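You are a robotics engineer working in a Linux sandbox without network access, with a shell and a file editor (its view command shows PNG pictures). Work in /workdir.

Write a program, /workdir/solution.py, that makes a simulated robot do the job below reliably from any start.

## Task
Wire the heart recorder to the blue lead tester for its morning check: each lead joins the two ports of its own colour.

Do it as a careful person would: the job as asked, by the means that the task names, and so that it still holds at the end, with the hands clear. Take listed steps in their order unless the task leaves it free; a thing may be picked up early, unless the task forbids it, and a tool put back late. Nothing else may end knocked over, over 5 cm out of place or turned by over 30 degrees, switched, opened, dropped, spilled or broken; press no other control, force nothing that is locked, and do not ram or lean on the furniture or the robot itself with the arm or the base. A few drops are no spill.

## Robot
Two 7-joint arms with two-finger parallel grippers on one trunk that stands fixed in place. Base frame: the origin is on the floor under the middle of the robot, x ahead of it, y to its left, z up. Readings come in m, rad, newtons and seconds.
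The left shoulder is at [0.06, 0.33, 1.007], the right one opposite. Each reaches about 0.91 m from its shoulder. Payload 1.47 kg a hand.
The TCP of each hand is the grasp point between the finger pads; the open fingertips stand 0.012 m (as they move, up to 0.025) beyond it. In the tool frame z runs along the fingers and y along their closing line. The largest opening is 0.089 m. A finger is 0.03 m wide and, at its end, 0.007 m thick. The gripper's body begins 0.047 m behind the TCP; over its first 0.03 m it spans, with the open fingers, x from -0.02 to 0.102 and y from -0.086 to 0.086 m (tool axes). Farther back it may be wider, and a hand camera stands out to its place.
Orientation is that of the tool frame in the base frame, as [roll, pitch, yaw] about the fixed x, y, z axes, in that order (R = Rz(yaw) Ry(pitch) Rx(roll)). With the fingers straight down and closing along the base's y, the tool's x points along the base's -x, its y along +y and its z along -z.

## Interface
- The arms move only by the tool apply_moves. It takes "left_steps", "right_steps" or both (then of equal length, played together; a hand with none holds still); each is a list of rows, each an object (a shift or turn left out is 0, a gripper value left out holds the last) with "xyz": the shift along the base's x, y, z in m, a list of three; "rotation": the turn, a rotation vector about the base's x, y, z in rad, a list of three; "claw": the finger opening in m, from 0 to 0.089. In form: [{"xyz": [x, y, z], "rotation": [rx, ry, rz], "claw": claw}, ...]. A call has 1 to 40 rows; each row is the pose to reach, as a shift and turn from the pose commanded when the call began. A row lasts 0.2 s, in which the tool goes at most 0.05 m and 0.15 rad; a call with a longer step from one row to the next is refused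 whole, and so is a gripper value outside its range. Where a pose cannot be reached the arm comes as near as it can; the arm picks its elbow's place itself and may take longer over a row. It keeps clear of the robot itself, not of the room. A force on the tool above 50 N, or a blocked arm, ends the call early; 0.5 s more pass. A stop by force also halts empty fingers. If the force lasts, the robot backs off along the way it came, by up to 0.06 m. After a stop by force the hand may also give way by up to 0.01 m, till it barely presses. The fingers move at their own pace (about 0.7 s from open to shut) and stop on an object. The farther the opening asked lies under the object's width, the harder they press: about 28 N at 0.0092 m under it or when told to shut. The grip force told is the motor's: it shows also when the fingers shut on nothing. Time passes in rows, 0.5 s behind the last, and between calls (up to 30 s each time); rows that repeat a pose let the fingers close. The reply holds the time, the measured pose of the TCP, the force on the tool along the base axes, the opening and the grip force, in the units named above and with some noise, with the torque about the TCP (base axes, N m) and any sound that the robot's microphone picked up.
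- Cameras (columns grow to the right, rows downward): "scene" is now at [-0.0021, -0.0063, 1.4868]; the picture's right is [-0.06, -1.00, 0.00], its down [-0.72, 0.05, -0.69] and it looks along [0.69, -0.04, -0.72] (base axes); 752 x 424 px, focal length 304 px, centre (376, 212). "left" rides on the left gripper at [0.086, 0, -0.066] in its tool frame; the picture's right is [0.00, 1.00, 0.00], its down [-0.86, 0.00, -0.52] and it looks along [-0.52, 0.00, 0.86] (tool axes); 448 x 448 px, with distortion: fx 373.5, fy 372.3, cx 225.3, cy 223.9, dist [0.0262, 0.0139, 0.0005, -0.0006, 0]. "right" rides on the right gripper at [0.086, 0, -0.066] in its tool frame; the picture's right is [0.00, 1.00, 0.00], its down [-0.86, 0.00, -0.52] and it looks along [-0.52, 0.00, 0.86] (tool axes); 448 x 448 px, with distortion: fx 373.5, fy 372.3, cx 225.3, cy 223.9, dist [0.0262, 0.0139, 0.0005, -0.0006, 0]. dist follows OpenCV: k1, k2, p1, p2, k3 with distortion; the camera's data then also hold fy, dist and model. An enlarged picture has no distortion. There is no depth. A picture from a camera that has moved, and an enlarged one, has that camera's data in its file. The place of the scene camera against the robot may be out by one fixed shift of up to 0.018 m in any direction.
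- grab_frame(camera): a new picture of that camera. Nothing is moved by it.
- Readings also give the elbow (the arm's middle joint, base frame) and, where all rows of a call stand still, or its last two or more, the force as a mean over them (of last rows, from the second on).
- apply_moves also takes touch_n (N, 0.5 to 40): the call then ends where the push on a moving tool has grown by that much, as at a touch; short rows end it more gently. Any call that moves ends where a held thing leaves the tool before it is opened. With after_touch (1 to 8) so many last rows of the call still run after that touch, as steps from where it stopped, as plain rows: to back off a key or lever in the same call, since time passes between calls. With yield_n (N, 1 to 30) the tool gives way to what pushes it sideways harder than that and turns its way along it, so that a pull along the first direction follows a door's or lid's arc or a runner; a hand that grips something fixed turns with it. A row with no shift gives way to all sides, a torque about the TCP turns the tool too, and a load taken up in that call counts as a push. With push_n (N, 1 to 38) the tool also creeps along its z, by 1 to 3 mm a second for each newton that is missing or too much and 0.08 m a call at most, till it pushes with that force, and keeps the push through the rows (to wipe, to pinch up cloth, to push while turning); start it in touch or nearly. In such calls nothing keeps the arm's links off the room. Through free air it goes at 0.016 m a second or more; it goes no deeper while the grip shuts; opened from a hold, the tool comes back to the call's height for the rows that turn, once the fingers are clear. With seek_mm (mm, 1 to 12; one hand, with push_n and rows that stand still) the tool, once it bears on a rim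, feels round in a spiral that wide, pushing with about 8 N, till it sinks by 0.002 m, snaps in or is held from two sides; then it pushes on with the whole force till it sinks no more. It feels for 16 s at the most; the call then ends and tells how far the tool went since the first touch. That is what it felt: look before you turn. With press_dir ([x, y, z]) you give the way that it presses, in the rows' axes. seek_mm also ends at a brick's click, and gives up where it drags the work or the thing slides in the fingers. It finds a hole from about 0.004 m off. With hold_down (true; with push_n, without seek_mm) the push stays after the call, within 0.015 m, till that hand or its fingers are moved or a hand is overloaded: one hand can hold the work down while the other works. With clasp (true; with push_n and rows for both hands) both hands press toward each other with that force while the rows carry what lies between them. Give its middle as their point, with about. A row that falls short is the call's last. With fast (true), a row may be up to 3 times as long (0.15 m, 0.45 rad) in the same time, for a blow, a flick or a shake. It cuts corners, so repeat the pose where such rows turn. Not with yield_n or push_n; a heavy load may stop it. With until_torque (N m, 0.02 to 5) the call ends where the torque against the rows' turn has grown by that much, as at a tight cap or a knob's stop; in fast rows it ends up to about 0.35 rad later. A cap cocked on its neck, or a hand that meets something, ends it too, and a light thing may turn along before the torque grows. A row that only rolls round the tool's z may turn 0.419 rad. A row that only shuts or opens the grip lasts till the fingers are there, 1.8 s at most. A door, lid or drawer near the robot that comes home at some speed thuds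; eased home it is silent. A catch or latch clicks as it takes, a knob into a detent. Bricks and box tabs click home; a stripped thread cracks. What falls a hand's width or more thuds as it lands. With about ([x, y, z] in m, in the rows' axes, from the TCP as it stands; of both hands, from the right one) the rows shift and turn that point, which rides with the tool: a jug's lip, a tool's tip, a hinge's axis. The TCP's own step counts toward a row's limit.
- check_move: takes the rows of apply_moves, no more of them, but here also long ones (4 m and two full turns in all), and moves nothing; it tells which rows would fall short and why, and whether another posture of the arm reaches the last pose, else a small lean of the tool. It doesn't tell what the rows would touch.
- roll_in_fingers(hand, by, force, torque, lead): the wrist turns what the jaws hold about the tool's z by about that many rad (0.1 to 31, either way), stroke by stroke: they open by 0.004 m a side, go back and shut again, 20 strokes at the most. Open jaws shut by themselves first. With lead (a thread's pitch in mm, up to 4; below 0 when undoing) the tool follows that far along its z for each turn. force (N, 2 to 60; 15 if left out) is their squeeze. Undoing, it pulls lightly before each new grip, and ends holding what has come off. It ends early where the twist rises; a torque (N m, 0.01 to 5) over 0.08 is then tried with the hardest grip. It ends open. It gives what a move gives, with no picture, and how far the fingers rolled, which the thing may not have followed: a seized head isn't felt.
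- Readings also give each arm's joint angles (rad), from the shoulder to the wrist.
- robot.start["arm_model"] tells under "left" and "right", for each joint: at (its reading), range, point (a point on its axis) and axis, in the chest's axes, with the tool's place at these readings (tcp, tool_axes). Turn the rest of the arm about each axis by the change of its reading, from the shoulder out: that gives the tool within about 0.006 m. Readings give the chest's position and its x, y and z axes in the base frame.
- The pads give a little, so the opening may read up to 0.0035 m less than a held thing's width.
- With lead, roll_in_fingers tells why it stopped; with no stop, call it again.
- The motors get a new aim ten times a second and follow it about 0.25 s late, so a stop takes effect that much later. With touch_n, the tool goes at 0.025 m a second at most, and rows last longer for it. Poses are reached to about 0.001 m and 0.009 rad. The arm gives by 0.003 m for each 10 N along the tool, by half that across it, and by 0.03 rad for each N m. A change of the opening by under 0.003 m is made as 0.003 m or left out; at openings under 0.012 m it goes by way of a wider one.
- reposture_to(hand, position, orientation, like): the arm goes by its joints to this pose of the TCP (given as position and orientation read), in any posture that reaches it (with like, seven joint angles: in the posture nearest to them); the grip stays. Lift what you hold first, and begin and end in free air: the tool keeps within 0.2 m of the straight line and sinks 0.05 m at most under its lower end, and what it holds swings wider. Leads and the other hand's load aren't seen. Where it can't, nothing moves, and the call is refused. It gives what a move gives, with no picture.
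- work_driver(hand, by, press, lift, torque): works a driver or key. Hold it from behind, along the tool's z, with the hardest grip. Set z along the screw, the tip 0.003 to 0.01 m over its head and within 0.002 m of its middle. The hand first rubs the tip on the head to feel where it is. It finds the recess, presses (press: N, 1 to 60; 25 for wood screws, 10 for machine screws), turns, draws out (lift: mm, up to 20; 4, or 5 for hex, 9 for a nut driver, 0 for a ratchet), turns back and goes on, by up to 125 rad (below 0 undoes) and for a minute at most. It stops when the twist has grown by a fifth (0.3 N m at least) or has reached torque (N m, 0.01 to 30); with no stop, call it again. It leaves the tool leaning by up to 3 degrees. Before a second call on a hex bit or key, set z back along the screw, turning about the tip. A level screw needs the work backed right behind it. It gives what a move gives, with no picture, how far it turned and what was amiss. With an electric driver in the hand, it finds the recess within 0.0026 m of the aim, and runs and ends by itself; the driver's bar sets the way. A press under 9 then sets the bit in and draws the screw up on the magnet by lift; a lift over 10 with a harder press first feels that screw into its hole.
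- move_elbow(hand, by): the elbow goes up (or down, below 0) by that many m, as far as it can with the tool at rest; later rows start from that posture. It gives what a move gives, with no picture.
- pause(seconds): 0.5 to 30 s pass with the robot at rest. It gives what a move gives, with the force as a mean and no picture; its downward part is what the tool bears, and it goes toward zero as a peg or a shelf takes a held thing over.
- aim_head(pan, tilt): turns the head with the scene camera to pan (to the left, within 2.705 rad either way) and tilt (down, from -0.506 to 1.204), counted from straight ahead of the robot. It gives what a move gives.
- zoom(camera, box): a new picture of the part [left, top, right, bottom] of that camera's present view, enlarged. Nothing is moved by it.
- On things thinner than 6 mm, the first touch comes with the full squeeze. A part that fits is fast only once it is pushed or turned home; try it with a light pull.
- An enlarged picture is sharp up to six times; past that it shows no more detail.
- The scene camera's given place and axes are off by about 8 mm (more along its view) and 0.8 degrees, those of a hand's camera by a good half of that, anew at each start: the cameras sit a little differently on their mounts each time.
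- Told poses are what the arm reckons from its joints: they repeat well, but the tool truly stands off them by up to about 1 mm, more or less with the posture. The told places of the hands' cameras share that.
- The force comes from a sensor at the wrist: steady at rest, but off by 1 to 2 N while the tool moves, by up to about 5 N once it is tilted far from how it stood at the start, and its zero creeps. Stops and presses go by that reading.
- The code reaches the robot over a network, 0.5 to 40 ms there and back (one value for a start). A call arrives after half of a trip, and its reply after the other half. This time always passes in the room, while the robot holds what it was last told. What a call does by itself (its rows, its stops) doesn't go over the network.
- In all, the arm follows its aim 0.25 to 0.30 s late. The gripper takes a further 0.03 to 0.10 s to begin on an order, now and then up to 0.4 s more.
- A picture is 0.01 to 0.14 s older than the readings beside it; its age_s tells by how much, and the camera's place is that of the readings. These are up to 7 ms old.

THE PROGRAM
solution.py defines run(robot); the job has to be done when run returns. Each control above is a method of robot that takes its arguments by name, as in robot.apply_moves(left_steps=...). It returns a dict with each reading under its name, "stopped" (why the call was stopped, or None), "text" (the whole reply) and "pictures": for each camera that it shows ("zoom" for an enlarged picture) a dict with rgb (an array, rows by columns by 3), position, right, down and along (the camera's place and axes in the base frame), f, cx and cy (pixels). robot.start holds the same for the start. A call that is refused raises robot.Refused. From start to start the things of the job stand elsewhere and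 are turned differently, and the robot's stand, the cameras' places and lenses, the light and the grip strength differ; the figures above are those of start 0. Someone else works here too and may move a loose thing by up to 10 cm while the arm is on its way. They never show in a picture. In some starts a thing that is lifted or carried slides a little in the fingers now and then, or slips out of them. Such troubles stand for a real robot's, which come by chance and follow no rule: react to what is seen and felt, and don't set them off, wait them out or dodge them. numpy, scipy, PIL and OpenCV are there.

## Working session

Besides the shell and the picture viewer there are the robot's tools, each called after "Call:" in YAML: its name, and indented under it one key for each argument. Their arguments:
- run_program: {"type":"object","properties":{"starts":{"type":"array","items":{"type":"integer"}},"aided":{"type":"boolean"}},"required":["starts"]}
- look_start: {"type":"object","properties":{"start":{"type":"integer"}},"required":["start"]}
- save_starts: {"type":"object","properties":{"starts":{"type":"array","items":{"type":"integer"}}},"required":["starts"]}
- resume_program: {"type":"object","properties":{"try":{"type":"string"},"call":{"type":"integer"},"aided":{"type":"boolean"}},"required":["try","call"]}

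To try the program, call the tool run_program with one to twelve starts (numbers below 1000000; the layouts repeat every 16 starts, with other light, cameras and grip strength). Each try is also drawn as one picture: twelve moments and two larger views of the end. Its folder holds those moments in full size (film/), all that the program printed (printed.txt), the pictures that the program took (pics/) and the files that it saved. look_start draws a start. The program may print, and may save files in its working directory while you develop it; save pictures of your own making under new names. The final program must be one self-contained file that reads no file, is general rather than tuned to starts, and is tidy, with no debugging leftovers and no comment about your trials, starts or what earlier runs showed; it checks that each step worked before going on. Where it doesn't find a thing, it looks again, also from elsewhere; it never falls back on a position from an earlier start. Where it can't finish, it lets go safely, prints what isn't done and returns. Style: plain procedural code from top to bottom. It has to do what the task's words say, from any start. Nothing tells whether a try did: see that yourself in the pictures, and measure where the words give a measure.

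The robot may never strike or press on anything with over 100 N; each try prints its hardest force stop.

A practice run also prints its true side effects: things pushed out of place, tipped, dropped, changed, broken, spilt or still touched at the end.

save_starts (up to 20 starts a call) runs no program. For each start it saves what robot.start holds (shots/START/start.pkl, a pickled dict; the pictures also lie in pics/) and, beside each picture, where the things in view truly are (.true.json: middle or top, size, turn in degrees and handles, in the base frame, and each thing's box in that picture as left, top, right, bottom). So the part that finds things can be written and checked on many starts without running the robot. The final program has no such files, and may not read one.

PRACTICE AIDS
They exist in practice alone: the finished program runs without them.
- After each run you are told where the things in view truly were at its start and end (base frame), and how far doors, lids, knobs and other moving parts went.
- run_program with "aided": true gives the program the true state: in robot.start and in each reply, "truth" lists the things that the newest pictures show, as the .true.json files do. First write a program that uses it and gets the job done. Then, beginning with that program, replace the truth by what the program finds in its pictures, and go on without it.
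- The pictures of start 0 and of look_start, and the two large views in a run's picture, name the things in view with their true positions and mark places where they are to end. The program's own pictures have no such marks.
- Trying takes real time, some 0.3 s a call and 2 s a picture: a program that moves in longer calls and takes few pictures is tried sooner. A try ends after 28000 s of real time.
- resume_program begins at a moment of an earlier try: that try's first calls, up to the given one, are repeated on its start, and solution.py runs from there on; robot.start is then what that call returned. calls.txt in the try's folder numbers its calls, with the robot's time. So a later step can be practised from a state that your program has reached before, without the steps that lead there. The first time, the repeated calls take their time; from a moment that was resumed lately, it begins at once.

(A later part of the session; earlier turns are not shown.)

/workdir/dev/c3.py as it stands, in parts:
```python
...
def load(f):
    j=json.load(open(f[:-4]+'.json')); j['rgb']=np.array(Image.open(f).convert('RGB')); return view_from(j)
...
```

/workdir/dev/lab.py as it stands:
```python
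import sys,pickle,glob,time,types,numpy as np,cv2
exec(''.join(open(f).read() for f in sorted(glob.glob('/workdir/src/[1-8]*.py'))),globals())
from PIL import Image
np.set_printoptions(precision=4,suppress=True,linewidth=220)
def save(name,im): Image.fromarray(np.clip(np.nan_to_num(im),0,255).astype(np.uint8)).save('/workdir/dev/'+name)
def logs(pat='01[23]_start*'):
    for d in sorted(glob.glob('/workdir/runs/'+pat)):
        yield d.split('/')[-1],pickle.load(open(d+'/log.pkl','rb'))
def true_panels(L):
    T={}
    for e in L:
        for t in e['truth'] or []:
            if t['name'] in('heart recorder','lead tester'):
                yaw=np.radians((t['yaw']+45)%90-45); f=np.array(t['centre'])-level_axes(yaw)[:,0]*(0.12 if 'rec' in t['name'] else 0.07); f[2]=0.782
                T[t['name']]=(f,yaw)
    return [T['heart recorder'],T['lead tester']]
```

```bash
cd /workdir; cat src/60* src/70*
```

```text
# ---------------------------------------------------------------- taking a plug up and laying it down

def clearance(job, points):
    """How far these points stay from the devices and from the plugs in them, coming from above."""
    distances = []
    for place, axes, low, high in obstacles(job):
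        local = (points - place) @ axes
        outside = np.maximum(np.maximum(low - local, 0) * [1, 1, 0], local - high)
        distances.append(np.linalg.norm(outside, axis=1).min())
    return min(distances)


def tries_at(job, place, reach=0.012):
    """How often a go at this place, or at each of these, has come to nothing."""
    return sum(np.linalg.norm((place - tried)[..., :2], axis=-1) < reach for tried in job["tried"])


def plan_grasp(job, thing, twist, lean=LEAN):
    """A grasp of a plug or of a stretch of cable, with the hand turned by `twist` against it.

    The cost grows with all that is in the way; from 100 on, the hand doesn't fit.
    """
    heading = (thing["heading"] + twist + np.pi) % (2 * np.pi) - np.pi
    axis, beside, _ = level_axes(thing["heading"]).T
    ahead, left, _ = level_axes(heading).T
    radius, backwards = thing["radius"], np.cos(twist) < 0
    square = radius == PLUG_RADIUS and np.cos(twist) > 0.9
    pinch = np.r_[thing["middle"][:2], job["bench"]] - square * PINCH_BACK * axis
    position = pinch - leaning(heading, lean) @ FINGER_CORNER
    opening = 2 * (radius / abs(np.cos(twist)) + 2 * radius * abs(np.tan(twist)) + 0.0035)
    room = clearance(job, position + hand_points(opening) @ leaning(heading, lean).T)
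    ground = grid(pinch, steps(ahead, 0.007, 0.001), steps(left, opening / 2 + 0.008, 0.001))
    under_fingers = np.abs((ground - pinch) @ beside) > radius + 0.002
    clutter = np.maximum(clutter_at(thing["bench"], ground, thing["colour"])[under_fingers] - 0.3, 0).sum() / 8
    cost = (min(clutter, 8 + clutter / 4) + 5 * abs(np.sin(twist)) + 6 * (not square) + 14 * backwards + 2 * (lean != LEAN)
            + 15 * min(tries_at(job, pinch), 3) + 300 * max(0, 0.012 - room) + 100 * (room < 0.003))
    return {"position": position, "heading": heading, "lean": lean, "opening": opening, "pinch": pinch, "radius": radius,
            "backwards": backwards, "square": square, "clutter": clutter, "cost": cost}


def plug_grasps(job, plug, twists):
    return [plan_grasp(job, plug, twist) for twist in twists]


def cable_grasps(job, stretches, end):
    """Grasps on these stretches of a cable; the nearer to its end, the cheaper."""
    grasps = []
    for stretch in stretches:
        toward = end - stretch["middle"]
        span = np.linalg.norm(toward)
        stretch = dict(stretch, heading=stretch["heading"] + np.pi * (toward @ level_axes(stretch["heading"])[:, 0] < 0))
        for twists, lean in ((TWISTS, LEAN), (TWISTS + np.pi, LEAN), (TWISTS, LOW_LEAN)) if 0.02 < span < 0.18 else ():
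            for grasp in (plan_grasp(job, stretch, twist, lean) for twist in twists):
                grasps.append(dict(grasp, cost=grasp["cost"] + 150 * span + 4000 * stretch["bench"]["step"]))
    return grasps


def best_grasp(job, grasps):
    """The cheapest of these grasps that fits and is within the arm's reach, or None."""
    for grasp in sorted(grasps, key=lambda grasp: grasp["cost"])[:60]:
        if grasp["cost"] < 100 and can_sink_to(job, grasp["position"], grasp["heading"], grasp["lean"]):
            return grasp
    return None


def finger_reach(opening):
    """How far the fingers reach along the tool's z, less than when they hold a plug: they draw back as they open."""
    return -0.013 * (opening ** 2 - (2 * PLUG_RADIUS) ** 2) / WIDE_OPEN ** 2


def touch_down(job, depth):
    """Sink slowly till the fingers touch. Gives the height of their tips, or None if nothing was felt."""
    if nudge(job, -depth * UP, step=0.0015, touch_n=2.5):
        return None
    position, tool = tool_pose(job)
    return position[2] + tool[2] @ (FINGER_CORNER + [0, 0, finger_reach(held_width(job))])


def feel_bench(job, benches):
    """Touch a bare spot of the bench. All that the camera saw stands higher or lower by what this shows."""
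    spots = [(clutter_at(bench, grid(spot, steps([1, 0, 0], 0.012, 0.001), steps([0, 1, 0], 0.018, 0.001))).sum(), spot)
             for panel in job["panels"] for bench in benches
             for spot in grid(panel["middle"] - level_axes(panel["heading"])[:, 0] * 0.09, steps([1, 0, 0], 0.04, 0.01),
                              steps([0, 1, 0], 0.06, 0.01)).reshape(-1, 3)]
    spot = min(spots, key=lambda entry: entry[0])[1]
    set_claw(job, 2 * PLUG_RADIUS)
    if not travel(job, np.r_[spot[:2], job["bench"] + FINGER_DROP + HOVER], 0):
        return False
    nudge(job, (0.02 - HOVER) * UP, touch_n=3)
    height = touch_down(job, 0.04)
    nudge(job, HOVER * UP)
    if height is None:
        return False
    rise = height - job["bench"]
    job["bench"] = height
    job["mount"][:3] += rise * UP @ benches[0]["view"]["axes"]
    for panel in job["panels"]:
        panel["middle"][2] += rise
    return True


def held_width(job):
    return job["reply"]["right_finger_gap"]


def take_hold(job, grasp):
    """Pinch a plug or a cable where it lies. Gives "firm" for a hold fit to plug with, "loose" for a lesser one, or None."""
    axes = leaning(grasp["heading"], grasp["lean"])
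    set_claw(job, grasp["opening"])
    if not travel(job, grasp["position"] + HOVER * UP, grasp["heading"], grasp["lean"]):
        return None
    if not glide(job, grasp["position"] + 0.018 * UP, axes, touch_n=4):
        return None
    glide(job, grasp["position"] + 0.016 * UP, axes, rest=1)
    height = touch_down(job, 0.022)
    if height is None or height > job["bench"] + 0.009:
        return None
    on_bench = height < job["bench"] + 0.002
    nudge(job, (finger_reach(grasp["opening"]) * axes[2, 2] + 0.0008) * UP)
    set_claw(job, 0)
    job["hang"] = tool_pose(job)[0][2] - height - PLUG_RADIUS
    if on_bench and grasp["radius"] == PLUG_RADIUS and held_width(job) > PLUG_WIDTHS[1]:
        on_bench = False
        set_claw(job, grasp["opening"])
        nudge(job, 0.0035 * UP)
        set_claw(job, 0)
    if held_width(job) < max(EMPTY_GAP, 2 * grasp["radius"] - 0.006):
        return None
    return "firm" if on_bench and grasp["square"] and holds_plug(job) else "loose"


def holds_plug(job):
    return PLUG_WIDTHS[0] < held_width(job) < PLUG_WIDTHS[1]


def let_go(job):
    """Open a little, draw the fingers out from under any cable and rise high enough to feel that none hangs on them."""
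    set_claw(job, max(held_width(job), 2 * PLUG_RADIUS) + 0.008)
    nudge(job, 0.008 * UP - 0.025 * tool_pose(job)[1][:, 2], touch_n=TAUT)
    for _ in range(3):
        if haul(job, np.r_[tool_pose(job)[0][:2], job["bench"] + SWING_HEIGHT], hand_heading(job)):
            return
        set_claw(job, 0.008)
        nudge(job, -0.03 * UP, touch_n=TAUT)
        nudge(job, -0.05 * tool_pose(job)[1][:, 2], touch_n=TAUT)
    raise RuntimeError("a lead hangs on the hand")


def carry(job, position, heading):
    """Draw what is held out from under any cable, lift it clear of all in the way and take it to above a pose. Tells if it got there."""
    here, start, width = tool_pose(job)[0], hand_heading(job), held_width(job)
    body = np.vstack([hand_points(2 * PLUG_RADIUS), steps([1, 0, 0], 0.045, 0.005) @ leaning(0) - FINGER_DROP * UP @ leaning(0)])
    for height in job["bench"] + np.array([0.085, 0.10, SAFE_HEIGHT]):
        path = [np.r_[(here + part * (position - here))[:2], height] + body @ leaning(start + part * (heading - start)).T
                for part in np.linspace(0, 1, 9)]
        if clearance(job, np.vstack(path)) > 0.012:
            break
    if here[2] < job["bench"] + FINGER_DROP + 0.01:
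        nudge(job, 0.002 * UP - 0.016 * level_axes(start)[:, 0], touch_n=TAUT)
    return (nudge(job, (height - tool_pose(job)[0][2]) * UP, step=0.01, touch_n=TAUT) and held_width(job) > width / 2
            and haul(job, np.r_[position[:2], height], heading) and held_width(job) > width / 2)


def spot_costs(job, benches, plug, spots, heading):
    """How bad each spot is for this plug to lie on: among cables, with its own cable over another plug, or tried before."""
    axis, beside, _ = level_axes(heading).T
    ground = spots[:, None] + grid(-PINCH_BACK * axis, steps(axis, 0.02, 0.002), steps(beside, 0.02, 0.002)).reshape(-1, 3)
    costs = 30 * np.min([clutter_at(bench, ground, plug["colour"]).mean(1) for bench in benches], axis=0)
    trail = spots[:, None] + steps(axis, 0.07, 0.01) - 0.04 * axis
    for other in job["plugs"]:
        if other["colour"] != plug["colour"]:
            costs += 3 * np.clip(2 - np.linalg.norm(trail - other["middle"], axis=-1).min(1) / 0.015, 0, 1)
    return costs + 2 * tries_at(job, spots - PINCH_BACK * axis, 0.02)


def lay_down(job, benches, plug, grasp):
    """Lay the held end of a lead where its plug can be taken squarely: on a bare spot, a little outward of its port."""
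    panel = panel_for(job, plug)
    side, (ahead, left, _) = outward(job, panel), level_axes(panel["heading"]).T
    origin = np.r_[panel["middle"][:2], job["bench"] + PLUG_RADIUS]
    goal = max(side * (plug["middle"] - origin) @ left + 0.02, side * (port_place(panel, plug["colour"]) - origin) @ left + 0.045)
    spots = grid(origin - 0.11 * ahead + 0.03 * side * left, steps(ahead, 0.045, 0.0075), steps(left, 0.11, 0.01)).reshape(-1, 3)
    strain = np.maximum(np.linalg.norm(spots - lead_root(job, plug["colour"]), axis=1) - SLACK_SPAN, 0)
    detours = 15 * np.abs(side * (spots - origin) @ left - goal) + 5 * np.abs((spots - plug["middle"]) @ ahead) + 80 * strain
    span = min(np.linalg.norm((plug["middle"] - grasp["pinch"])[:2]), 0.09)
    choices = []
    for heading in panel["heading"] + side * np.radians([40, 65, 90]):
        hand = heading - side * np.pi * grasp["backwards"]
        costs = spot_costs(job, benches, plug, spots, heading) + detours + 0.5 * abs(hand - grasp["heading"])
        for cost, spot, pinch in zip(costs, spots, spots - span * level_axes(heading)[:, 0]):
            if spot[0] > job["edge"] + 0.035 and pinch[0] > job["edge"] + 0.02:
                choices.append((cost, spot, heading, np.r_[pinch[:2], job["bench"]] - leaning(hand) @ FINGER_CORNER, hand))
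    for _, spot, heading, position, hand in sorted(choices, key=lambda choice: choice[0])[:150]:
        later = np.r_[spot[:2], job["bench"] + FINGER_DROP] - BODY_AHEAD * level_axes(heading)[:, 0]
        points = [place + hand_points(0.02) @ leaning(way).T for place, way in ((position, hand), (later, heading))]
        if clearance(job, np.vstack(points)) > 0.015 and can_sink_to(job, position, hand) and can_sink_to(job, later, heading):
            carry(job, position, hand)
            break
    put_down(job)


def put_down(job):
    """Sink till what is held or the fingers rest on something, and let go."""
    here, tool = tool_pose(job)
    place = off_wall(job, np.r_[here[:2], job["bench"] + FINGER_DROP], tool)
    if held_width(job) > EMPTY_GAP and place is not None:
        if glide(job, place + 0.015 * UP, tool, step=0.004, touch_n=4):
            touch_down(job, 0.016)
        nudge(job, 0.001 * UP)
    let_go(job)


# ---------------------------------------------------------------- plugging in

def pin_place(job, panel, colour):
    """The tip of the held pin from the middle of a port: into it, to the left and up."""
    tcp = (tool_pose(job)[0] - port_place(panel, colour)) @ level_axes(panel["heading"])
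    return tcp + [BODY_AHEAD + PIN_TIP, 0, -job["hang"]]


def tcp_for_pin(job, panel, colour, pin):
    return port_place(panel, colour) + level_axes(panel["heading"]) @ (np.array(pin) - [BODY_AHEAD + PIN_TIP, 0, -job["hang"]])


def move_pin(job, panel, colour, pin, **options):
    return glide(job, tcp_for_pin(job, panel, colour, pin), leaning(panel["heading"]), **options)


def push_felt(job, panel):
    return (job["zero force"] - felt_force(job)) @ level_axes(panel["heading"])[:, 0]


def shift_for(job, panel, force, most=4):
    """The shift that brings the pin's push up to `most` N nearer to this force, and frees it of side loads."""
    axes = level_axes(panel["heading"])
    aside = (felt_force(job) - job["zero force"]) @ axes[:, 1:]
    return axes @ np.linalg.solve(STIFFNESS, np.r_[np.clip(force - push_felt(job, panel), -most, most), 0.7 * aside])


def press(job, panel, colour, force, limit):
    """Creep on till the pin pushes with this force, passes a depth or snaps home. Gives the depth reached."""
    for _ in range(10):
        if push_felt(job, panel) > force - 0.8 or pin_place(job, panel, colour)[0] > limit or job["snapped"] or not holds_plug(job):
            break
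        nudge(job, shift_for(job, panel, force + 0.5), rest=2)
    return pin_place(job, panel, colour)[0]


def ease_off(job, panel):
    nudge(job, shift_for(job, panel, 0, most=30), step=0.003, rest=2)


def twist(job, panel, colour, force):
    """Twist the plug to and fro about its pin, pushing it on all the while, or pulling with a force below zero.

    The turn to the right swings the elbow toward the wall, so it goes only as far as there is room.
    """
    ahead, (position, tool) = level_axes(panel["heading"])[:, 0], tool_pose(job)
    right = next((turn for turn in np.linspace(TWIST, 0, 10)
                  if follow(job, joint_angles(job), position, Rotation.from_rotvec(turn * ahead).as_matrix() @ tool) is not None), 0)
    shift = shift_for(job, panel, force)
    parts = np.minimum(np.arange(1, 41) / 38, 1)
    turns = np.where(parts < 0.5, right, TWIST + (TWIST - right) / 3) * np.sin(2 * np.pi * parts) * np.minimum(1, 4 * np.sin(np.pi * parts))
    rows = [{"xyz": (min(1, 8 * part) * shift + 0.0012 * part * np.sign(force) * ahead).tolist(), "rotation": (turn * ahead).tolist()}
            for part, turn in zip(parts, turns)]
    play(job, rows, about=(port_place(panel, colour) - tool_pose(job)[0]).tolist())


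def work_in(job, panel, colour, force, limit, twists):
    """Push the pin on, twisting it where it sticks, till it passes a depth or snaps home. Gives the depth reached."""
    press(job, panel, colour, force, limit)
    for _ in range(twists):
        if job["snapped"] or pin_place(job, panel, colour)[0] > limit or not holds_plug(job):
            break
        twist(job, panel, colour, force)
    return pin_place(job, panel, colour)[0]


def face_port(job, panel, colour):
    """Bring the held plug in front of its port, and see exactly where that is. Tells if all is ready."""
    for _ in range(3):
        if not carry(job, tcp_for_pin(job, panel, colour, (-0.05, 0, 0)), panel["heading"]):
            return False
        view = take_view(job)
        if not track_panel(job, [view], panel) and colour in refit_panel(job, [view], panel, colour):
            break
    else:
        return False
    if not move_pin(job, panel, colour, (-0.03, 0, 0), step=0.005, touch_n=4):
        return False
    nudge(job, (0, 0, 0), rest=2)
    job["zero force"] = felt_force(job)
    return holds_plug(job) and colour in refit_panel(job, [take_view(job)], panel, colour)


def find_hole(job, panel, colour):
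    """Feel the face beside the hole, then try spots till the pin sinks in at once. Gives the face's depth, or None.

    A pin that creeps deeper from spot to spot is only giving way in the fingers.
    """
    if not move_pin(job, panel, colour, (-0.012, 0.0055, 0), step=0.004, touch_n=3):
        return None
    if move_pin(job, panel, colour, (0.005, 0.0055, 0), step=0.0015, touch_n=2.5):
        return None
    face = press(job, panel, colour, 3.5, 0.006)
    spots = [np.array([left, up + left % 0.003 / 2]) for left in np.arange(-2, 3) * 0.0015 for up in np.arange(-5, 6) * 0.0015]
    spots.sort(key=lambda spot: np.linalg.norm(spot / [1, 2.2]))
    deepest = face
    for spot in spots[:13]:
        nudge(job, -0.0045 * level_axes(panel["heading"])[:, 0])
        move_pin(job, panel, colour, np.r_[face - 0.003, job["aim"] + spot], rest=1)
        move_pin(job, panel, colour, np.r_[face + 0.001, job["aim"] + spot], step=0.002, rest=2)
        depth = press(job, panel, colour, 4, face + 0.003)
        if depth > deepest + 0.0014:
            return face
        deepest = max(deepest, depth)
        if deepest > face + 0.0014 or not holds_plug(job):
            break
    return None


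def regrip(job, panel, shift):
    """Leave the plug in its port and take it again, shifted: ahead, to the left and up."""
    ease_off(job, panel)
    set_claw(job, 2 * PLUG_RADIUS + 0.007)
    nudge(job, level_axes(panel["heading"]) @ shift, rest=2)
    job["zero force"] = felt_force(job)
    nudge(job, (0, 0, 0), claw=0)
    nudge(job, (0, 0, 0), rest=2)


def push_home(job, panel, colour):
    """Work a plug that its port already holds on till it snaps home. Tells if it did.

    For that the hand takes it deeper and farther back, clear of the face. Where that isn't enough,
    it tries a lighter push, in case the device gave way, and then a harder one. A last twist seats it fully.
    """
    shift = [min(0.002 - pin_place(job, panel, colour)[0], -0.004), 0, -0.009]
    for force in (PUSH, PUSH - 3, PUSH + 2):
        if not job["snapped"] and holds_plug(job):
            regrip(job, panel, shift)
            work_in(job, panel, colour, force, pin_place(job, panel, colour)[0] + 0.011, 7)
            shift = [-0.003, 0, 0]
    if job["snapped"] and holds_plug(job):
        twist(job, panel, colour, PUSH - 2)
    return job["snapped"]


def draw_out(job, panel, colour):
    """Draw a plug that won't go home out again, no harder than it was pushed. Tells if it came out."""
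    regrip(job, panel, [0, 0, 0])
    free = pin_place(job, panel, colour)[0] - 0.02
    for _ in range(24):
        if pin_place(job, panel, colour)[0] < free or not holds_plug(job):
            break
        if push_felt(job, panel) > 1.5 - PUSH:
            nudge(job, shift_for(job, panel, -PUSH), rest=2)
        else:
            twist(job, panel, colour, -PUSH)
    return holds_plug(job) and pin_place(job, panel, colour)[0] < free


def plug_in(job, panel, colour):
    """Put the held plug into its port and let go. Where it doesn't go home, back off with it at first. Tells if it is in."""
    if not face_port(job, panel, colour):
        return False
    job["snapped"] = False
    face = find_hole(job, panel, colour)
    hole = pin_place(job, panel, colour)[1:]
    if (face is None or work_in(job, panel, colour, PUSH, face + 0.006, 3) < face + 0.0045
            or np.linalg.norm(pin_place(job, panel, colour)[1:] - hole) > 0.0035):
        nudge(job, -0.03 * level_axes(panel["heading"])[:, 0], step=0.004)
        return False
    if push_home(job, panel, colour):
        job["aim"] += np.clip(hole - job["aim"], -0.002, 0.002) / 3
    elif tries_at(job, port_place(panel, colour)) < 2 and draw_out(job, panel, colour):
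        nudge(job, -0.02 * level_axes(panel["heading"])[:, 0], touch_n=TAUT)
        return False
    panel["plugged"][colour] = job["snapped"]
    ease_off(job, panel)
    let_go(job)
    return True
```

```bash
cd /workdir; cat src/80* dev/tail.py; cat dev/d7.py dev/d8.py dev/rb.py; nproc
```

```text
# ---------------------------------------------------------------- the job

def end_name(job, plug):
    return plug["colour"], panel_for(job, plug)["name"]


def hindrance(job, plug, other):
    """How much harder the other plug is to take once this one is in its port, with its cable hanging inward from there."""
    panel = panel_for(job, plug)
    if other["colour"] == plug["colour"] or panel_for(job, other) is not panel:
        return 0
    before = min(grasp["cost"] for grasp in plug_grasps(job, other, SQUARE_TWISTS))
    panel["plugged"][plug["colour"]] = True
    after = min(grasp["cost"] for grasp in plug_grasps(job, other, SQUARE_TWISTS))
    del panel["plugged"][plug["colour"]]
    beyond = outward(job, panel) * (other["middle"] - port_place(panel, plug["colour"]))[1]
    return min(after - before, 20) + 10 * np.clip((0.06 - beyond) / 0.04, 0, 1)


def next_plug(job):
    """The plug to see to next, and whether it is only to be laid somewhere better.

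    One device is wired before the other, since moving one end of a lead shifts its loose end, and inner ports before
    outer ones. Those plugs go first that can't be taken squarely where they lie, might fall off the bench, hinder the
    others least, lie clear of cables and gave no trouble before.
    """
    choices = []
    for plug in job["plugs"]:
        panel, grasp = panel_for(job, plug), best_grasp(job, plug_grasps(job, plug, SQUARE_TWISTS))
        port, side = port_place(panel, plug["colour"]), outward(job, panel)
        cost = 3 * job["goes"].count(end_name(job, plug)) + 6 * tries_at(job, plug["middle"]) + 15 * tries_at(job, port)
        cost += 40 * max(0, 0.45 - plug["score"]) - 40 * (panel is job["device"]) - 20 * plug["middle"][0]
        cost += 40 * side * (port - panel["middle"])[1] - 15 * np.clip((job["edge"] + 0.04 - plug["middle"][0]) / 0.02, 0, 1)
        if grasp is None:
            choices.append((cost - 15, plug, False))
            continue
        harms = [hindrance(job, plug, other) for other in job["plugs"]]
        cost += min(grasp["clutter"], 10) / 2 + sum(harms)
        other = job["plugs"][np.argmax(harms)]
        if max(harms) > 6 and side * (port_place(panel, other["colour"]) - port)[1] > 0 and job["goes"].count(end_name(job, other)) < 3:
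            choices.append((cost, other, True))
        else:
            choices.append((cost + sum(harms), plug, False))
    return min(choices, key=lambda choice: choice[0])[1:]


def handle(job, benches, plug, grasps, aside):
    """Take an end of a lead by the best of these grasps. Plug it in if the hold is firm, or else lay it somewhere better."""
    grasp = best_grasp(job, grasps)
    if grasp is None:
        job["tried"].append(plug["middle"])
        return
    panel, hold = panel_for(job, plug), take_hold(job, grasp)
    if hold == "firm" and not aside:
        if plug_in(job, panel, plug["colour"]):
            return
        job["tried"].append(port_place(panel, plug["colour"]))
    job["tried"].append(grasp["pinch"])
    if hold is None:
        let_go(job)
    else:
        lay_down(job, benches, plug, grasp)


def see_to_plug(job, benches, seen, aside):
    """One go at a plug: look at it closely and take it by its body, or else by its cable."""
    job["device"] = panel_for(job, seen)
    job["goes"].append(end_name(job, seen))
    plug = look_closely(job, seen)
    if plug is not None:
        grasps = plug_grasps(job, plug, np.r_[TWISTS, TWISTS + np.pi])
        grasps += cable_grasps(job, find_stretches(job, [plug["bench"]] + benches, plug["colour"]), plug["middle"])
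        handle(job, benches, plug, grasps, aside)
    elif tries_at(job, seen["middle"]) % 2:
        handle(job, benches, seen, cable_grasps(job, find_stretches(job, benches, seen["colour"]), seen["middle"]), aside)
    if plug is None:
        job["tried"].append(seen["middle"])


def draw_into_view(job, benches, colour):
    """Take a lead whose plug doesn't show by the farthest stretch of its cable, and draw that into the open."""
    stretches, root = find_stretches(job, benches, colour), lead_root(job, colour)
    if stretches:
        end = max(stretches, key=lambda stretch: np.linalg.norm(stretch["middle"] - root))
        heading = np.arctan2(*(end["middle"] - root)[1::-1])
        beyond = end["middle"] + 0.05 * level_axes(heading)[:, 0]
        handle(job, benches, dict(end, middle=beyond, heading=heading), cable_grasps(job, stretches, beyond), True)


def wire_leads(job):
    """Look, see to one plug and look again, till every port shows its plug."""
    for turn in range(40):
        benches = survey(job, NEAR_STATIONS)
        views = [bench["view"] for bench in benches]
        for panel in job["panels"] if len(views) == len(NEAR_STATIONS) else []:
            panel["plugged"] = {colour: home for colour, home in panel["plugged"].items() if sits_in_port(job, views, panel, colour)}
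        colours = [colour for colour in COLOURS if open_panels(job, colour)]
        if not colours:
            return
        job["plugs"] = loose_plugs(job, benches)
        if len(job["plugs"]) < sum(len(open_panels(job, colour)) for colour in colours):
            benches += survey(job, FAR_STATIONS)
            job["plugs"] = loose_plugs(job, benches)
        if job["plugs"]:
            see_to_plug(job, benches, *next_plug(job))
        else:
            draw_into_view(job, benches, colours[turn % len(colours)])


def report(job):
    left_over = [f"the {colour} lead isn't {'snapped home ' * (colour in panel['plugged'])}in the {panel['name']}"
                 for panel in job["panels"] for colour in COLOURS if not panel["plugged"].get(colour)]
    print("Not done: " + "; ".join(left_over) + "." if left_over else "Done: each lead joins the two ports of its colour.")


def run(robot):
    job = {"robot": robot, "reply": robot.start, "right bound": -0.40, "mount": np.zeros(6), "bench": USUAL_BENCH,
           "aim": np.zeros(2), "tried": [], "goes": [], "device": None, "snapped": False}
    ready_arms(job)
    if not find_panels(job):
        print("Not done: the two rows of ports weren't found, and no lead is plugged in.")
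        return
    benches = survey(job, NEAR_STATIONS)
    if not feel_bench(job, benches):
        print("Not done: the bench wasn't felt where it was seen, and no lead is plugged in.")
        return
    job["edge"] = front_edge(job, benches)
    try:
        wire_leads(job)
    except (robot.Refused, RuntimeError) as trouble:
        print(f"Stopped early: {trouble}.")
        set_claw(job, held_width(job) + 0.01)
    report(job)


# ---- development logging
import pickle as _pk, time as _tm, traceback as _tb
_LOG=open('log.txt','w'); _VIEWS=[]; _D=[0]; _N=[0]
def _f(v):
    if isinstance(v,dict): return '{'+', '.join('%s:%s'%(k,_f(x)) for k,x in v.items() if k in('colour','middle','heading','score','cost','clutter','opening','backwards','lean','radius','pinch','name','position'))+'}'
    if isinstance(v,np.ndarray): return str(np.round(v,4).tolist()) if v.size<8 else 'arr'
    if isinstance(v,(float,np.floating)): return '%.4f'%v
    if isinstance(v,(list,tuple)): return '['+', '.join(_f(x) for x in v)+']'
    return str(v)
def _w(*a):
    print('  '*_D[0]+' '.join(map(str,a)),file=_LOG); _LOG.flush()
def _wrap(name,args=True):
    fn=globals()[name]
    def g(job,*a,**k):
        _w('>',name,*[_f(x) for x in a if args],'#%d t=%.1f'%(_N[0],job['reply']['time_s'])); _D[0]+=1
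        try: r=fn(job,*a,**k)
        finally: _D[0]-=1
        _w('<',name,_f(r) if name!='survey' else len(r))
        if name in('find_panels','feel_bench'): _w('  state',_f(job['mount']*1000),_f(job['bench']),_f(job.get('panels',[])))
        if name=='take_hold': _w('  hang',_f(job.get('hang')),'gap',held_width(job))
        if name=='take_hold': _w('  joints',np.round(job['reply']['right_joint angles'],2).tolist())
        if name=='plug_in': _w('  aim',_f(job['aim']*1000),'joints',np.round(job['reply']['right_joint angles'],2).tolist())
        if name=='press': _w('  pin',np.round(pin_place(job,a[0],a[1])*1000,1).tolist(),'F',np.round((felt_force(job)-job['zero force'])@level_axes(a[0]['heading']),1).tolist())
        return r
    globals()[name]=g
def _wrap1(name):
    fn=globals()[name]
    def g(job,*a,**k):
        r=fn(job,*a,**k); _w('=',name,_f(r),*([_f(a[1])] if name in('refit_panel','track_panel') else []),*(['d=%.4f'%(r-job['bench'])] if name=='touch_down' and r else [])); return r
    globals()[name]=g
for _n in ('find_panels','survey','feel_bench','see_to_plug','draw_into_view','draw_out','lay_down','face_port','find_hole','push_home','plug_in','put_down','let_go'): _wrap(_n,False)
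for _n in ('look_closely','take_hold','carry'): _wrap(_n)
for _n in ('loose_plugs','touch_down','refit_panel','next_plug','front_edge'): _wrap1(_n)
_press=press
def press(job,panel,colour,force,limit):
    job['_trace']=(panel,colour,[])
    r=_press(job,panel,colour,force,limit); tr=job.pop('_trace')[2]
    _w('press %.1f lim %.1f ->'%(force,limit*1000),np.round(pin_place(job,panel,colour)*1000,1).tolist(),' '.join(tr)); return r
_twist=twist
def twist(job,panel,colour,force):
    _twist(job,panel,colour,force); _w('twist ->',np.round(pin_place(job,panel,colour)*1000,1).tolist(),np.round((felt_force(job)-job['zero force'])@level_axes(panel['heading']),1).tolist(),held_width(job),job['snapped'])
_regrip=regrip
def regrip(job,panel,shift):
    _regrip(job,panel,shift); _w('regrip',_f(shift),held_width(job),np.round((felt_force(job)-job['zero force'])@level_axes(panel['heading']),1).tolist())
_sits=sits_in_port
def sits_in_port(job,views,panel,colour):
    r=_sits(job,views,panel,colour)
    if not r: _w('!! NOT IN PORT',panel['name'],colour)
    return r
_haul=haul
def haul(job,position,heading):
    job['_h']=[]; f=felt_force(job); r=_haul(job,position,heading); h=job.pop('_h')
    _w('haul' if r else '!! HAUL stopped',_f(position),_f(heading),'F0',np.round(f,1).tolist(),*h); return r
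_glide=glide
def glide(job,*a,**k):
    r=_glide(job,*a,**k)
    if '_h' in job:
        j=np.array(job['reply']['right_joint angles']); b=_bp(job,*a)
        job['_h'].append('| %s ho%.3f dj%.2f F%s'%('' if r else 'STOP',arm_places(job,j)[3],np.abs(b-j).max() if b is not None else -1,np.round(felt_force(job),1).tolist()))
    return r
_nudge=nudge
def nudge(job,*a,**k):
    r=_nudge(job,*a,**k)
    if '_trace' in job:
        p,c,t=job['_trace']; t.append('%.1f:%.1f,%.1f,%.1f'%(pin_place(job,p,c)[0]*1000,*((felt_force(job)-job['zero force'])@level_axes(p['heading']))))
    return r
_track=track_panel
def track_panel(job,views,panel):
    b=panel['middle'].copy(); r=_track(job,views,panel)
    if r: _w('!! TRACK moved',_f(b),_f(panel))
    return r
_bp=best_posture
_hop=hop
def hop(job,*a):
    n=_N[0]; r=_hop(job,*a)
    if _N[0]-n>1: _w('!! high hop',_N[0]-n,r,_f(a[0]))
    return r
class _R:
    def __init__(s,rb): s.rb=rb; s.start=rb.start; s.Refused=rb.Refused
    def __getattr__(s,n):
        fn=getattr(s.rb,n)
        def g(**k):
            _N[0]+=1
            try: r=fn(**k)
            except s.rb.Refused as e: _w('!! REFUSED',n,e); raise
            if n in('grab_frame','zoom'):
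                _VIEWS.append((_N[0],{k2:v for k2,v in list(r['pictures'].values())[0].items() if k2!='rgb'},r.get('truth'),{k2:_JOB[0].get(k2) for k2 in()} )); _w('pic',_N[0])
                if r.get('truth'): _w('  TRUTH',[(t['name'],t['centre'],t.get('yaw'),t.get('tilt')) for t in r['truth'] if 'plug' in t['name'] or 'tester' in t['name'] or 'recorder' in t['name']])
            else:
                if 'right bound' in _JOB[0]:
                    ro=arm_places(_JOB[0],np.array(r['right_joint angles']))[3]
                    if ro<-0.035: _w('!! #%d ROOM %.3f'%(_N[0],ro),n,np.round(r['right_joint angles'],2).tolist())
                ex=[l for l in r['text'].split('\n') if any(w in l for w in('leant','out of reach','sound','heard','slid','left the','thud','click'))]
                if ex or (r['stopped'] and 'as was asked' not in r['stopped']): _w('!! #%d'%_N[0],n,r['right_position'],r['right_force'],r['right_finger_gap'],r['stopped'],ex)
            return r
        return g
_JOB=[{}]; _T0=_tm.time()
_wl=wire_leads
def wire_leads(job):
    _JOB[0]=job
    try: return _wl(job)
    finally:
        _pk.dump({k:v for k,v in job.items() if k not in('robot','reply')},open('job.pkl','wb'))
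        _w('END t=%.1f calls=%d real=%.0f cpu=%.0f'%(job['reply']['time_s'],_N[0],_tm.time()-_T0,_tm.process_time()))
_run=run
def run(robot):
    try: _run(_R(robot))
    except Exception: _w(_tb.format_exc()); raise
from rb import *
rng=np.random.default_rng(int(sys.argv[1])); R=[]; t0=time.time(); rej=0
while time.time()-t0<240:
    p=np.array([rng.uniform(0.52,0.72),rng.uniform(-0.42,0.15),0.769]); h=rng.uniform(-2,2); lean=LEAN if rng.random()<0.8 else LOW_LEAN
    q=np.array([rng.uniform(0.52,0.66),rng.uniform(-0.36,0.12),0.769]); g=rng.uniform(-1.7,1.7)
    if np.linalg.norm(p-q)>0.25 or not in_reach(job,p,h,lean) or not in_reach(job,q,g): continue
    if not (can_sink_to(job,p,h,lean) and can_sink_to(job,q,g)): rej+=1; continue
    st=np.array([0.49,rng.choice([0.08,-0.11,-0.30]),0.99]); job['reply']=put(best_posture(job,st,leaning(0))); S.update(room=1,low=9,calls=0)
    hl=np.clip(h+rng.choice([0,0,0,-0.7,0.7,3.14]),-1.57,1.57)
    travel(job,p+level_axes(hl)@[-0.035,0,0.102],hl)
    if not travel(job,p+HOVER*UP,h,lean): print('no hover',p,h,hl,lean); continue
    r0,low,c0=S['room'],S['low'],S['calls']
    nudge(job,-HOVER*UP); nudge(job,-0.016*level_axes(h)[:,0]); nudge(job,0.06*UP); c=S['calls']
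    ok=haul(job,np.r_[q[:2],0.829],g); c=S['calls']-c
    here,tool=tool_pose(job); pl=off_wall(job,np.r_[here[:2],0.769],tool)
    if pl is not None: glide(job,pl,tool)
    nudge(job,0.008*UP-0.025*tool_pose(job)[1][:,2]); ok2=haul(job,np.r_[tool_pose(job)[0][:2],0.93],hand_heading(job))
    R.append((S['room'],r0,low,ok,ok2,c0,c,*p[:2],np.degrees(h),np.degrees(lean),*q[:2],np.degrees(g)))
R=np.array(sorted(R)); print(len(R),'rejected',rej,'haul ok',R[:,3].mean(),'rise ok',R[:,4].mean(),'calls',R[:,5].mean(),R[:,6].mean())
print(R[:8].round(3)); print(R[np.argsort(R[:,2])[:6]].round(3)); print(R[(R[:,3]*R[:,4])==0][:12].round(3))
from rb import *
import rb
_put=rb.put
def put(j):
    p,T,e,r=arm_places(job,j); b=best_posture(job,p,T)
    if S['calls']<16: print('   ',sys._getframe(1).f_code.co_name[:5],p.round(3),round(np.degrees(np.arctan2(T[1,0],T[0,0]))),j.round(2),'room %.3f min %.3f'%(r,S['room']),None if b is None else b.round(2))
    return _put(j)
rb.put=put
for c in eval(sys.argv[1]):
    print(c); p=np.r_[c[:2],0.769]; h=np.radians(c[2]); S['room']=1; S['calls']=0
    job['reply']=put(best_posture(job,p+HOVER*UP,leaning(h,np.radians(c[3]))))
    nudge(job,-HOVER*UP); nudge(job,-0.016*level_axes(h)[:,0]); nudge(job,0.06*UP); print(haul(job,np.r_[c[4:6],0.829],np.radians(c[6])))
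    here,tool=tool_pose(job); pl=off_wall(job,np.r_[here[:2],0.769],tool); S['calls']=8
    if pl is not None: glide(job,pl,tool)
    nudge(job,0.008*UP-0.025*tool_pose(job)[1][:,2]); print(haul(job,np.r_[tool_pose(job)[0][:2],0.93],hand_heading(job)))
# offline robot: min-norm apply_moves, nearest-posture reposture; random grasp + haul; records wall room and lowest point
from lab import *
import lab
START=pickle.load(open('/workdir/shots/3/start.pkl','rb'))
G=haul.__globals__
job={'reply':dict(START),'right bound':-0.40,'bench':0.74,'snapped':False}
S={'room':1,'low':9,'calls':0}
def note(j,floor=0):
    p,T,e,r=arm_places(job,j); p[2]=max(p[2],floor); S['room']=min(S['room'],r,wrist_room(job,p,T)); S['low']=min(S['low'],(p+HP@T.T)[:,2].min()-0.74)
HP=hand_points(0.03)
def put(j):
    p,T,_,_=arm_places(job,j); S['calls']+=1
    return dict(START,**{'right_position':p,'right_orientation':Rotation.from_matrix(T).as_euler('xyz'),'right_joint angles':j,'right_force':np.zeros(3),'stopped':None,'text':''})
def fol(j,p,T,n,rec):
    for rem in list(range(n,0,-1))+[1,1]:
        e=pose_error(job,j,p,T); J=np.array([e-pose_error(job,j+c,p,T) for c in 1e-4*np.eye(7)]).T/1e-4
        j=j+J.T@np.linalg.solve(J@J.T+1e-6*np.eye(6),e)/rem
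        if rec: note(j)
    return j
class Rb:
    start=START
    class Refused(Exception): pass
    def apply_moves(s,right_steps,**k):
        r=right_steps[-1]; p,T=tool_pose(job)
        return put(fol(joint_angles(job),p+r['xyz'],Rotation.from_rotvec(r['rotation']).as_matrix()@T,10,True))
    def reposture_to(s,hand,position,orientation,like):
        j=fol(np.array(like),np.array(position),Rotation.from_euler('xyz',orientation).as_matrix(),2,False); a=joint_angles(job)
        for t in np.linspace(0,1,9): note(a+t*(j-a),min(tool_pose(job)[0][2],position[2])-0.05)
        return put(j)
job['robot']=Rb()
2
```

```bash
cd /workdir; python3 -c "
import pickle,numpy as np
s=pickle.load(open('shots/3/start.pkl','rb')); m=s['arm_model']['right']
for k in m: print(k,np.round(m[k],3).tolist())
"; diff src_v3/20_motion.py src/20_motion.py | grep -A14 -n "def tuck_elbow" | head -60; grep -n -A14 "def tuck_elbow\|def haul" src_v3/20_motion.py; cat dev/lab.py | head -30
```

```text
at [-0.992, -0.863, 0.77, 2.19, 0.558, 1.639, 2.751]
range [[-3.054, 3.054], [-2.025, 2.059], [-3.054, 3.054], [-0.052, 3.159], [-3.054, 3.054], [-1.658, 3.107], [-3.054, 3.054]]
point [[0.06, -0.33, 0.0], [0.06, -0.33, 0.0], [-0.062, -0.144, 0.191], [-0.018, -0.144, 0.219], [0.31, -0.234, 0.308], [0.31, -0.234, 0.308], [0.38, -0.262, 0.21]]
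axis [[0.0, 0.0, 1.0], [0.837, 0.547, 0.0], [-0.416, 0.636, 0.65], [0.353, 0.772, -0.529], [0.924, -0.377, 0.067], [0.378, 0.926, -0.001], [-0.002, -0.0, -1.0]]
131:> def tuck_elbow(job, position, axes):
132->     """Bring the arm back to its best posture, in swings so small that the hand hardly leaves its pose."""
133->     best = best_posture(job, position, axes)
134->     for _ in range(6):
135->         if best is None or np.abs(best - joint_angles(job)).max() < 0.15:
136->             return
137->         for part in (1, 0.5, 0.25):
138->             joints = follow(job, joint_angles(job) + part * (best - joint_angles(job)), position, axes)
139->             if joints is not None and all(np.linalg.norm(tcp - position) < 0.025 and room > -OVERSHOOT - 0.01
140->                                           for tcp, _, _, room in swing_way(job, joints)):
141->                 break
142->         else:
143->             return
144->         if not swing(job, position, axes, joints):
145->             return
127:def haul(job, position, heading):
128-    """Go to a leaning pose slowly, giving way at once if a lead pulls tight or snags. Tells if it got there."""
129-    slack = felt_force(job)
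130-    for pose in waypoints(job, position, heading, 0.1):
131-        before = tool_pose(job)[0]
132-        if not glide(job, *pose, touch_n=TAUT) or np.linalg.norm(felt_force(job) - slack) > TAUT + 2:
133-            back = before - tool_pose(job)[0]
134-            nudge(job, back * min(1, 0.02 / (np.linalg.norm(back) + 1e-6)), touch_n=TAUT)
135-            return False
136-        joints = best_posture(job, *pose)
137-        if joints is not None and np.abs(joints - job["reply"]["right_joint angles"]).max() > 0.15:
138-            swing(job, *pose)
139-    return True
140-
141-
import sys,pickle,glob,time,types,numpy as np,cv2
exec(''.join(open(f).read() for f in sorted(glob.glob('/workdir/src/[1-8]*.py'))),globals())
from PIL import Image
np.set_printoptions(precision=4,suppress=True,linewidth=220)
def save(name,im): Image.fromarray(np.clip(np.nan_to_num(im),0,255).astype(np.uint8)).save('/workdir/dev/'+name)
def logs(pat='01[23]_start*'):
    for d in sorted(glob.glob('/workdir/runs/'+pat)):
        yield d.split('/')[-1],pickle.load(open(d+'/log.pkl','rb'))
def true_panels(L):
    T={}
    for e in L:
        for t in e['truth'] or []:
            if t['name'] in('heart recorder','lead tester'):
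                yaw=np.radians((t['yaw']+45)%90-45); f=np.array(t['centre'])-level_axes(yaw)[:,0]*(0.12 if 'rec' in t['name'] else 0.07); f[2]=0.782
                T[t['name']]=(f,yaw)
    return [T['heart recorder'],T['lead tester']]Traceback (most recent call last):
  File "<string>", line 4, in <module>
    for k in m: print(k,np.round(m[k],3).tolist())
                        ~~~~~~~~^^^^^^^^
    return _wrapfunc(a, 'round', decimals=decimals, out=out)
    return _wrapit(obj, method, *args, **kwds)
    result = getattr(arr, method)(*args, **kwds)
numpy._core._exceptions._UFuncOutputCastingError: Cannot cast ufunc 'multiply' output from dtype('float64') to dtype('bool') with casting rule 'same_kind'
```

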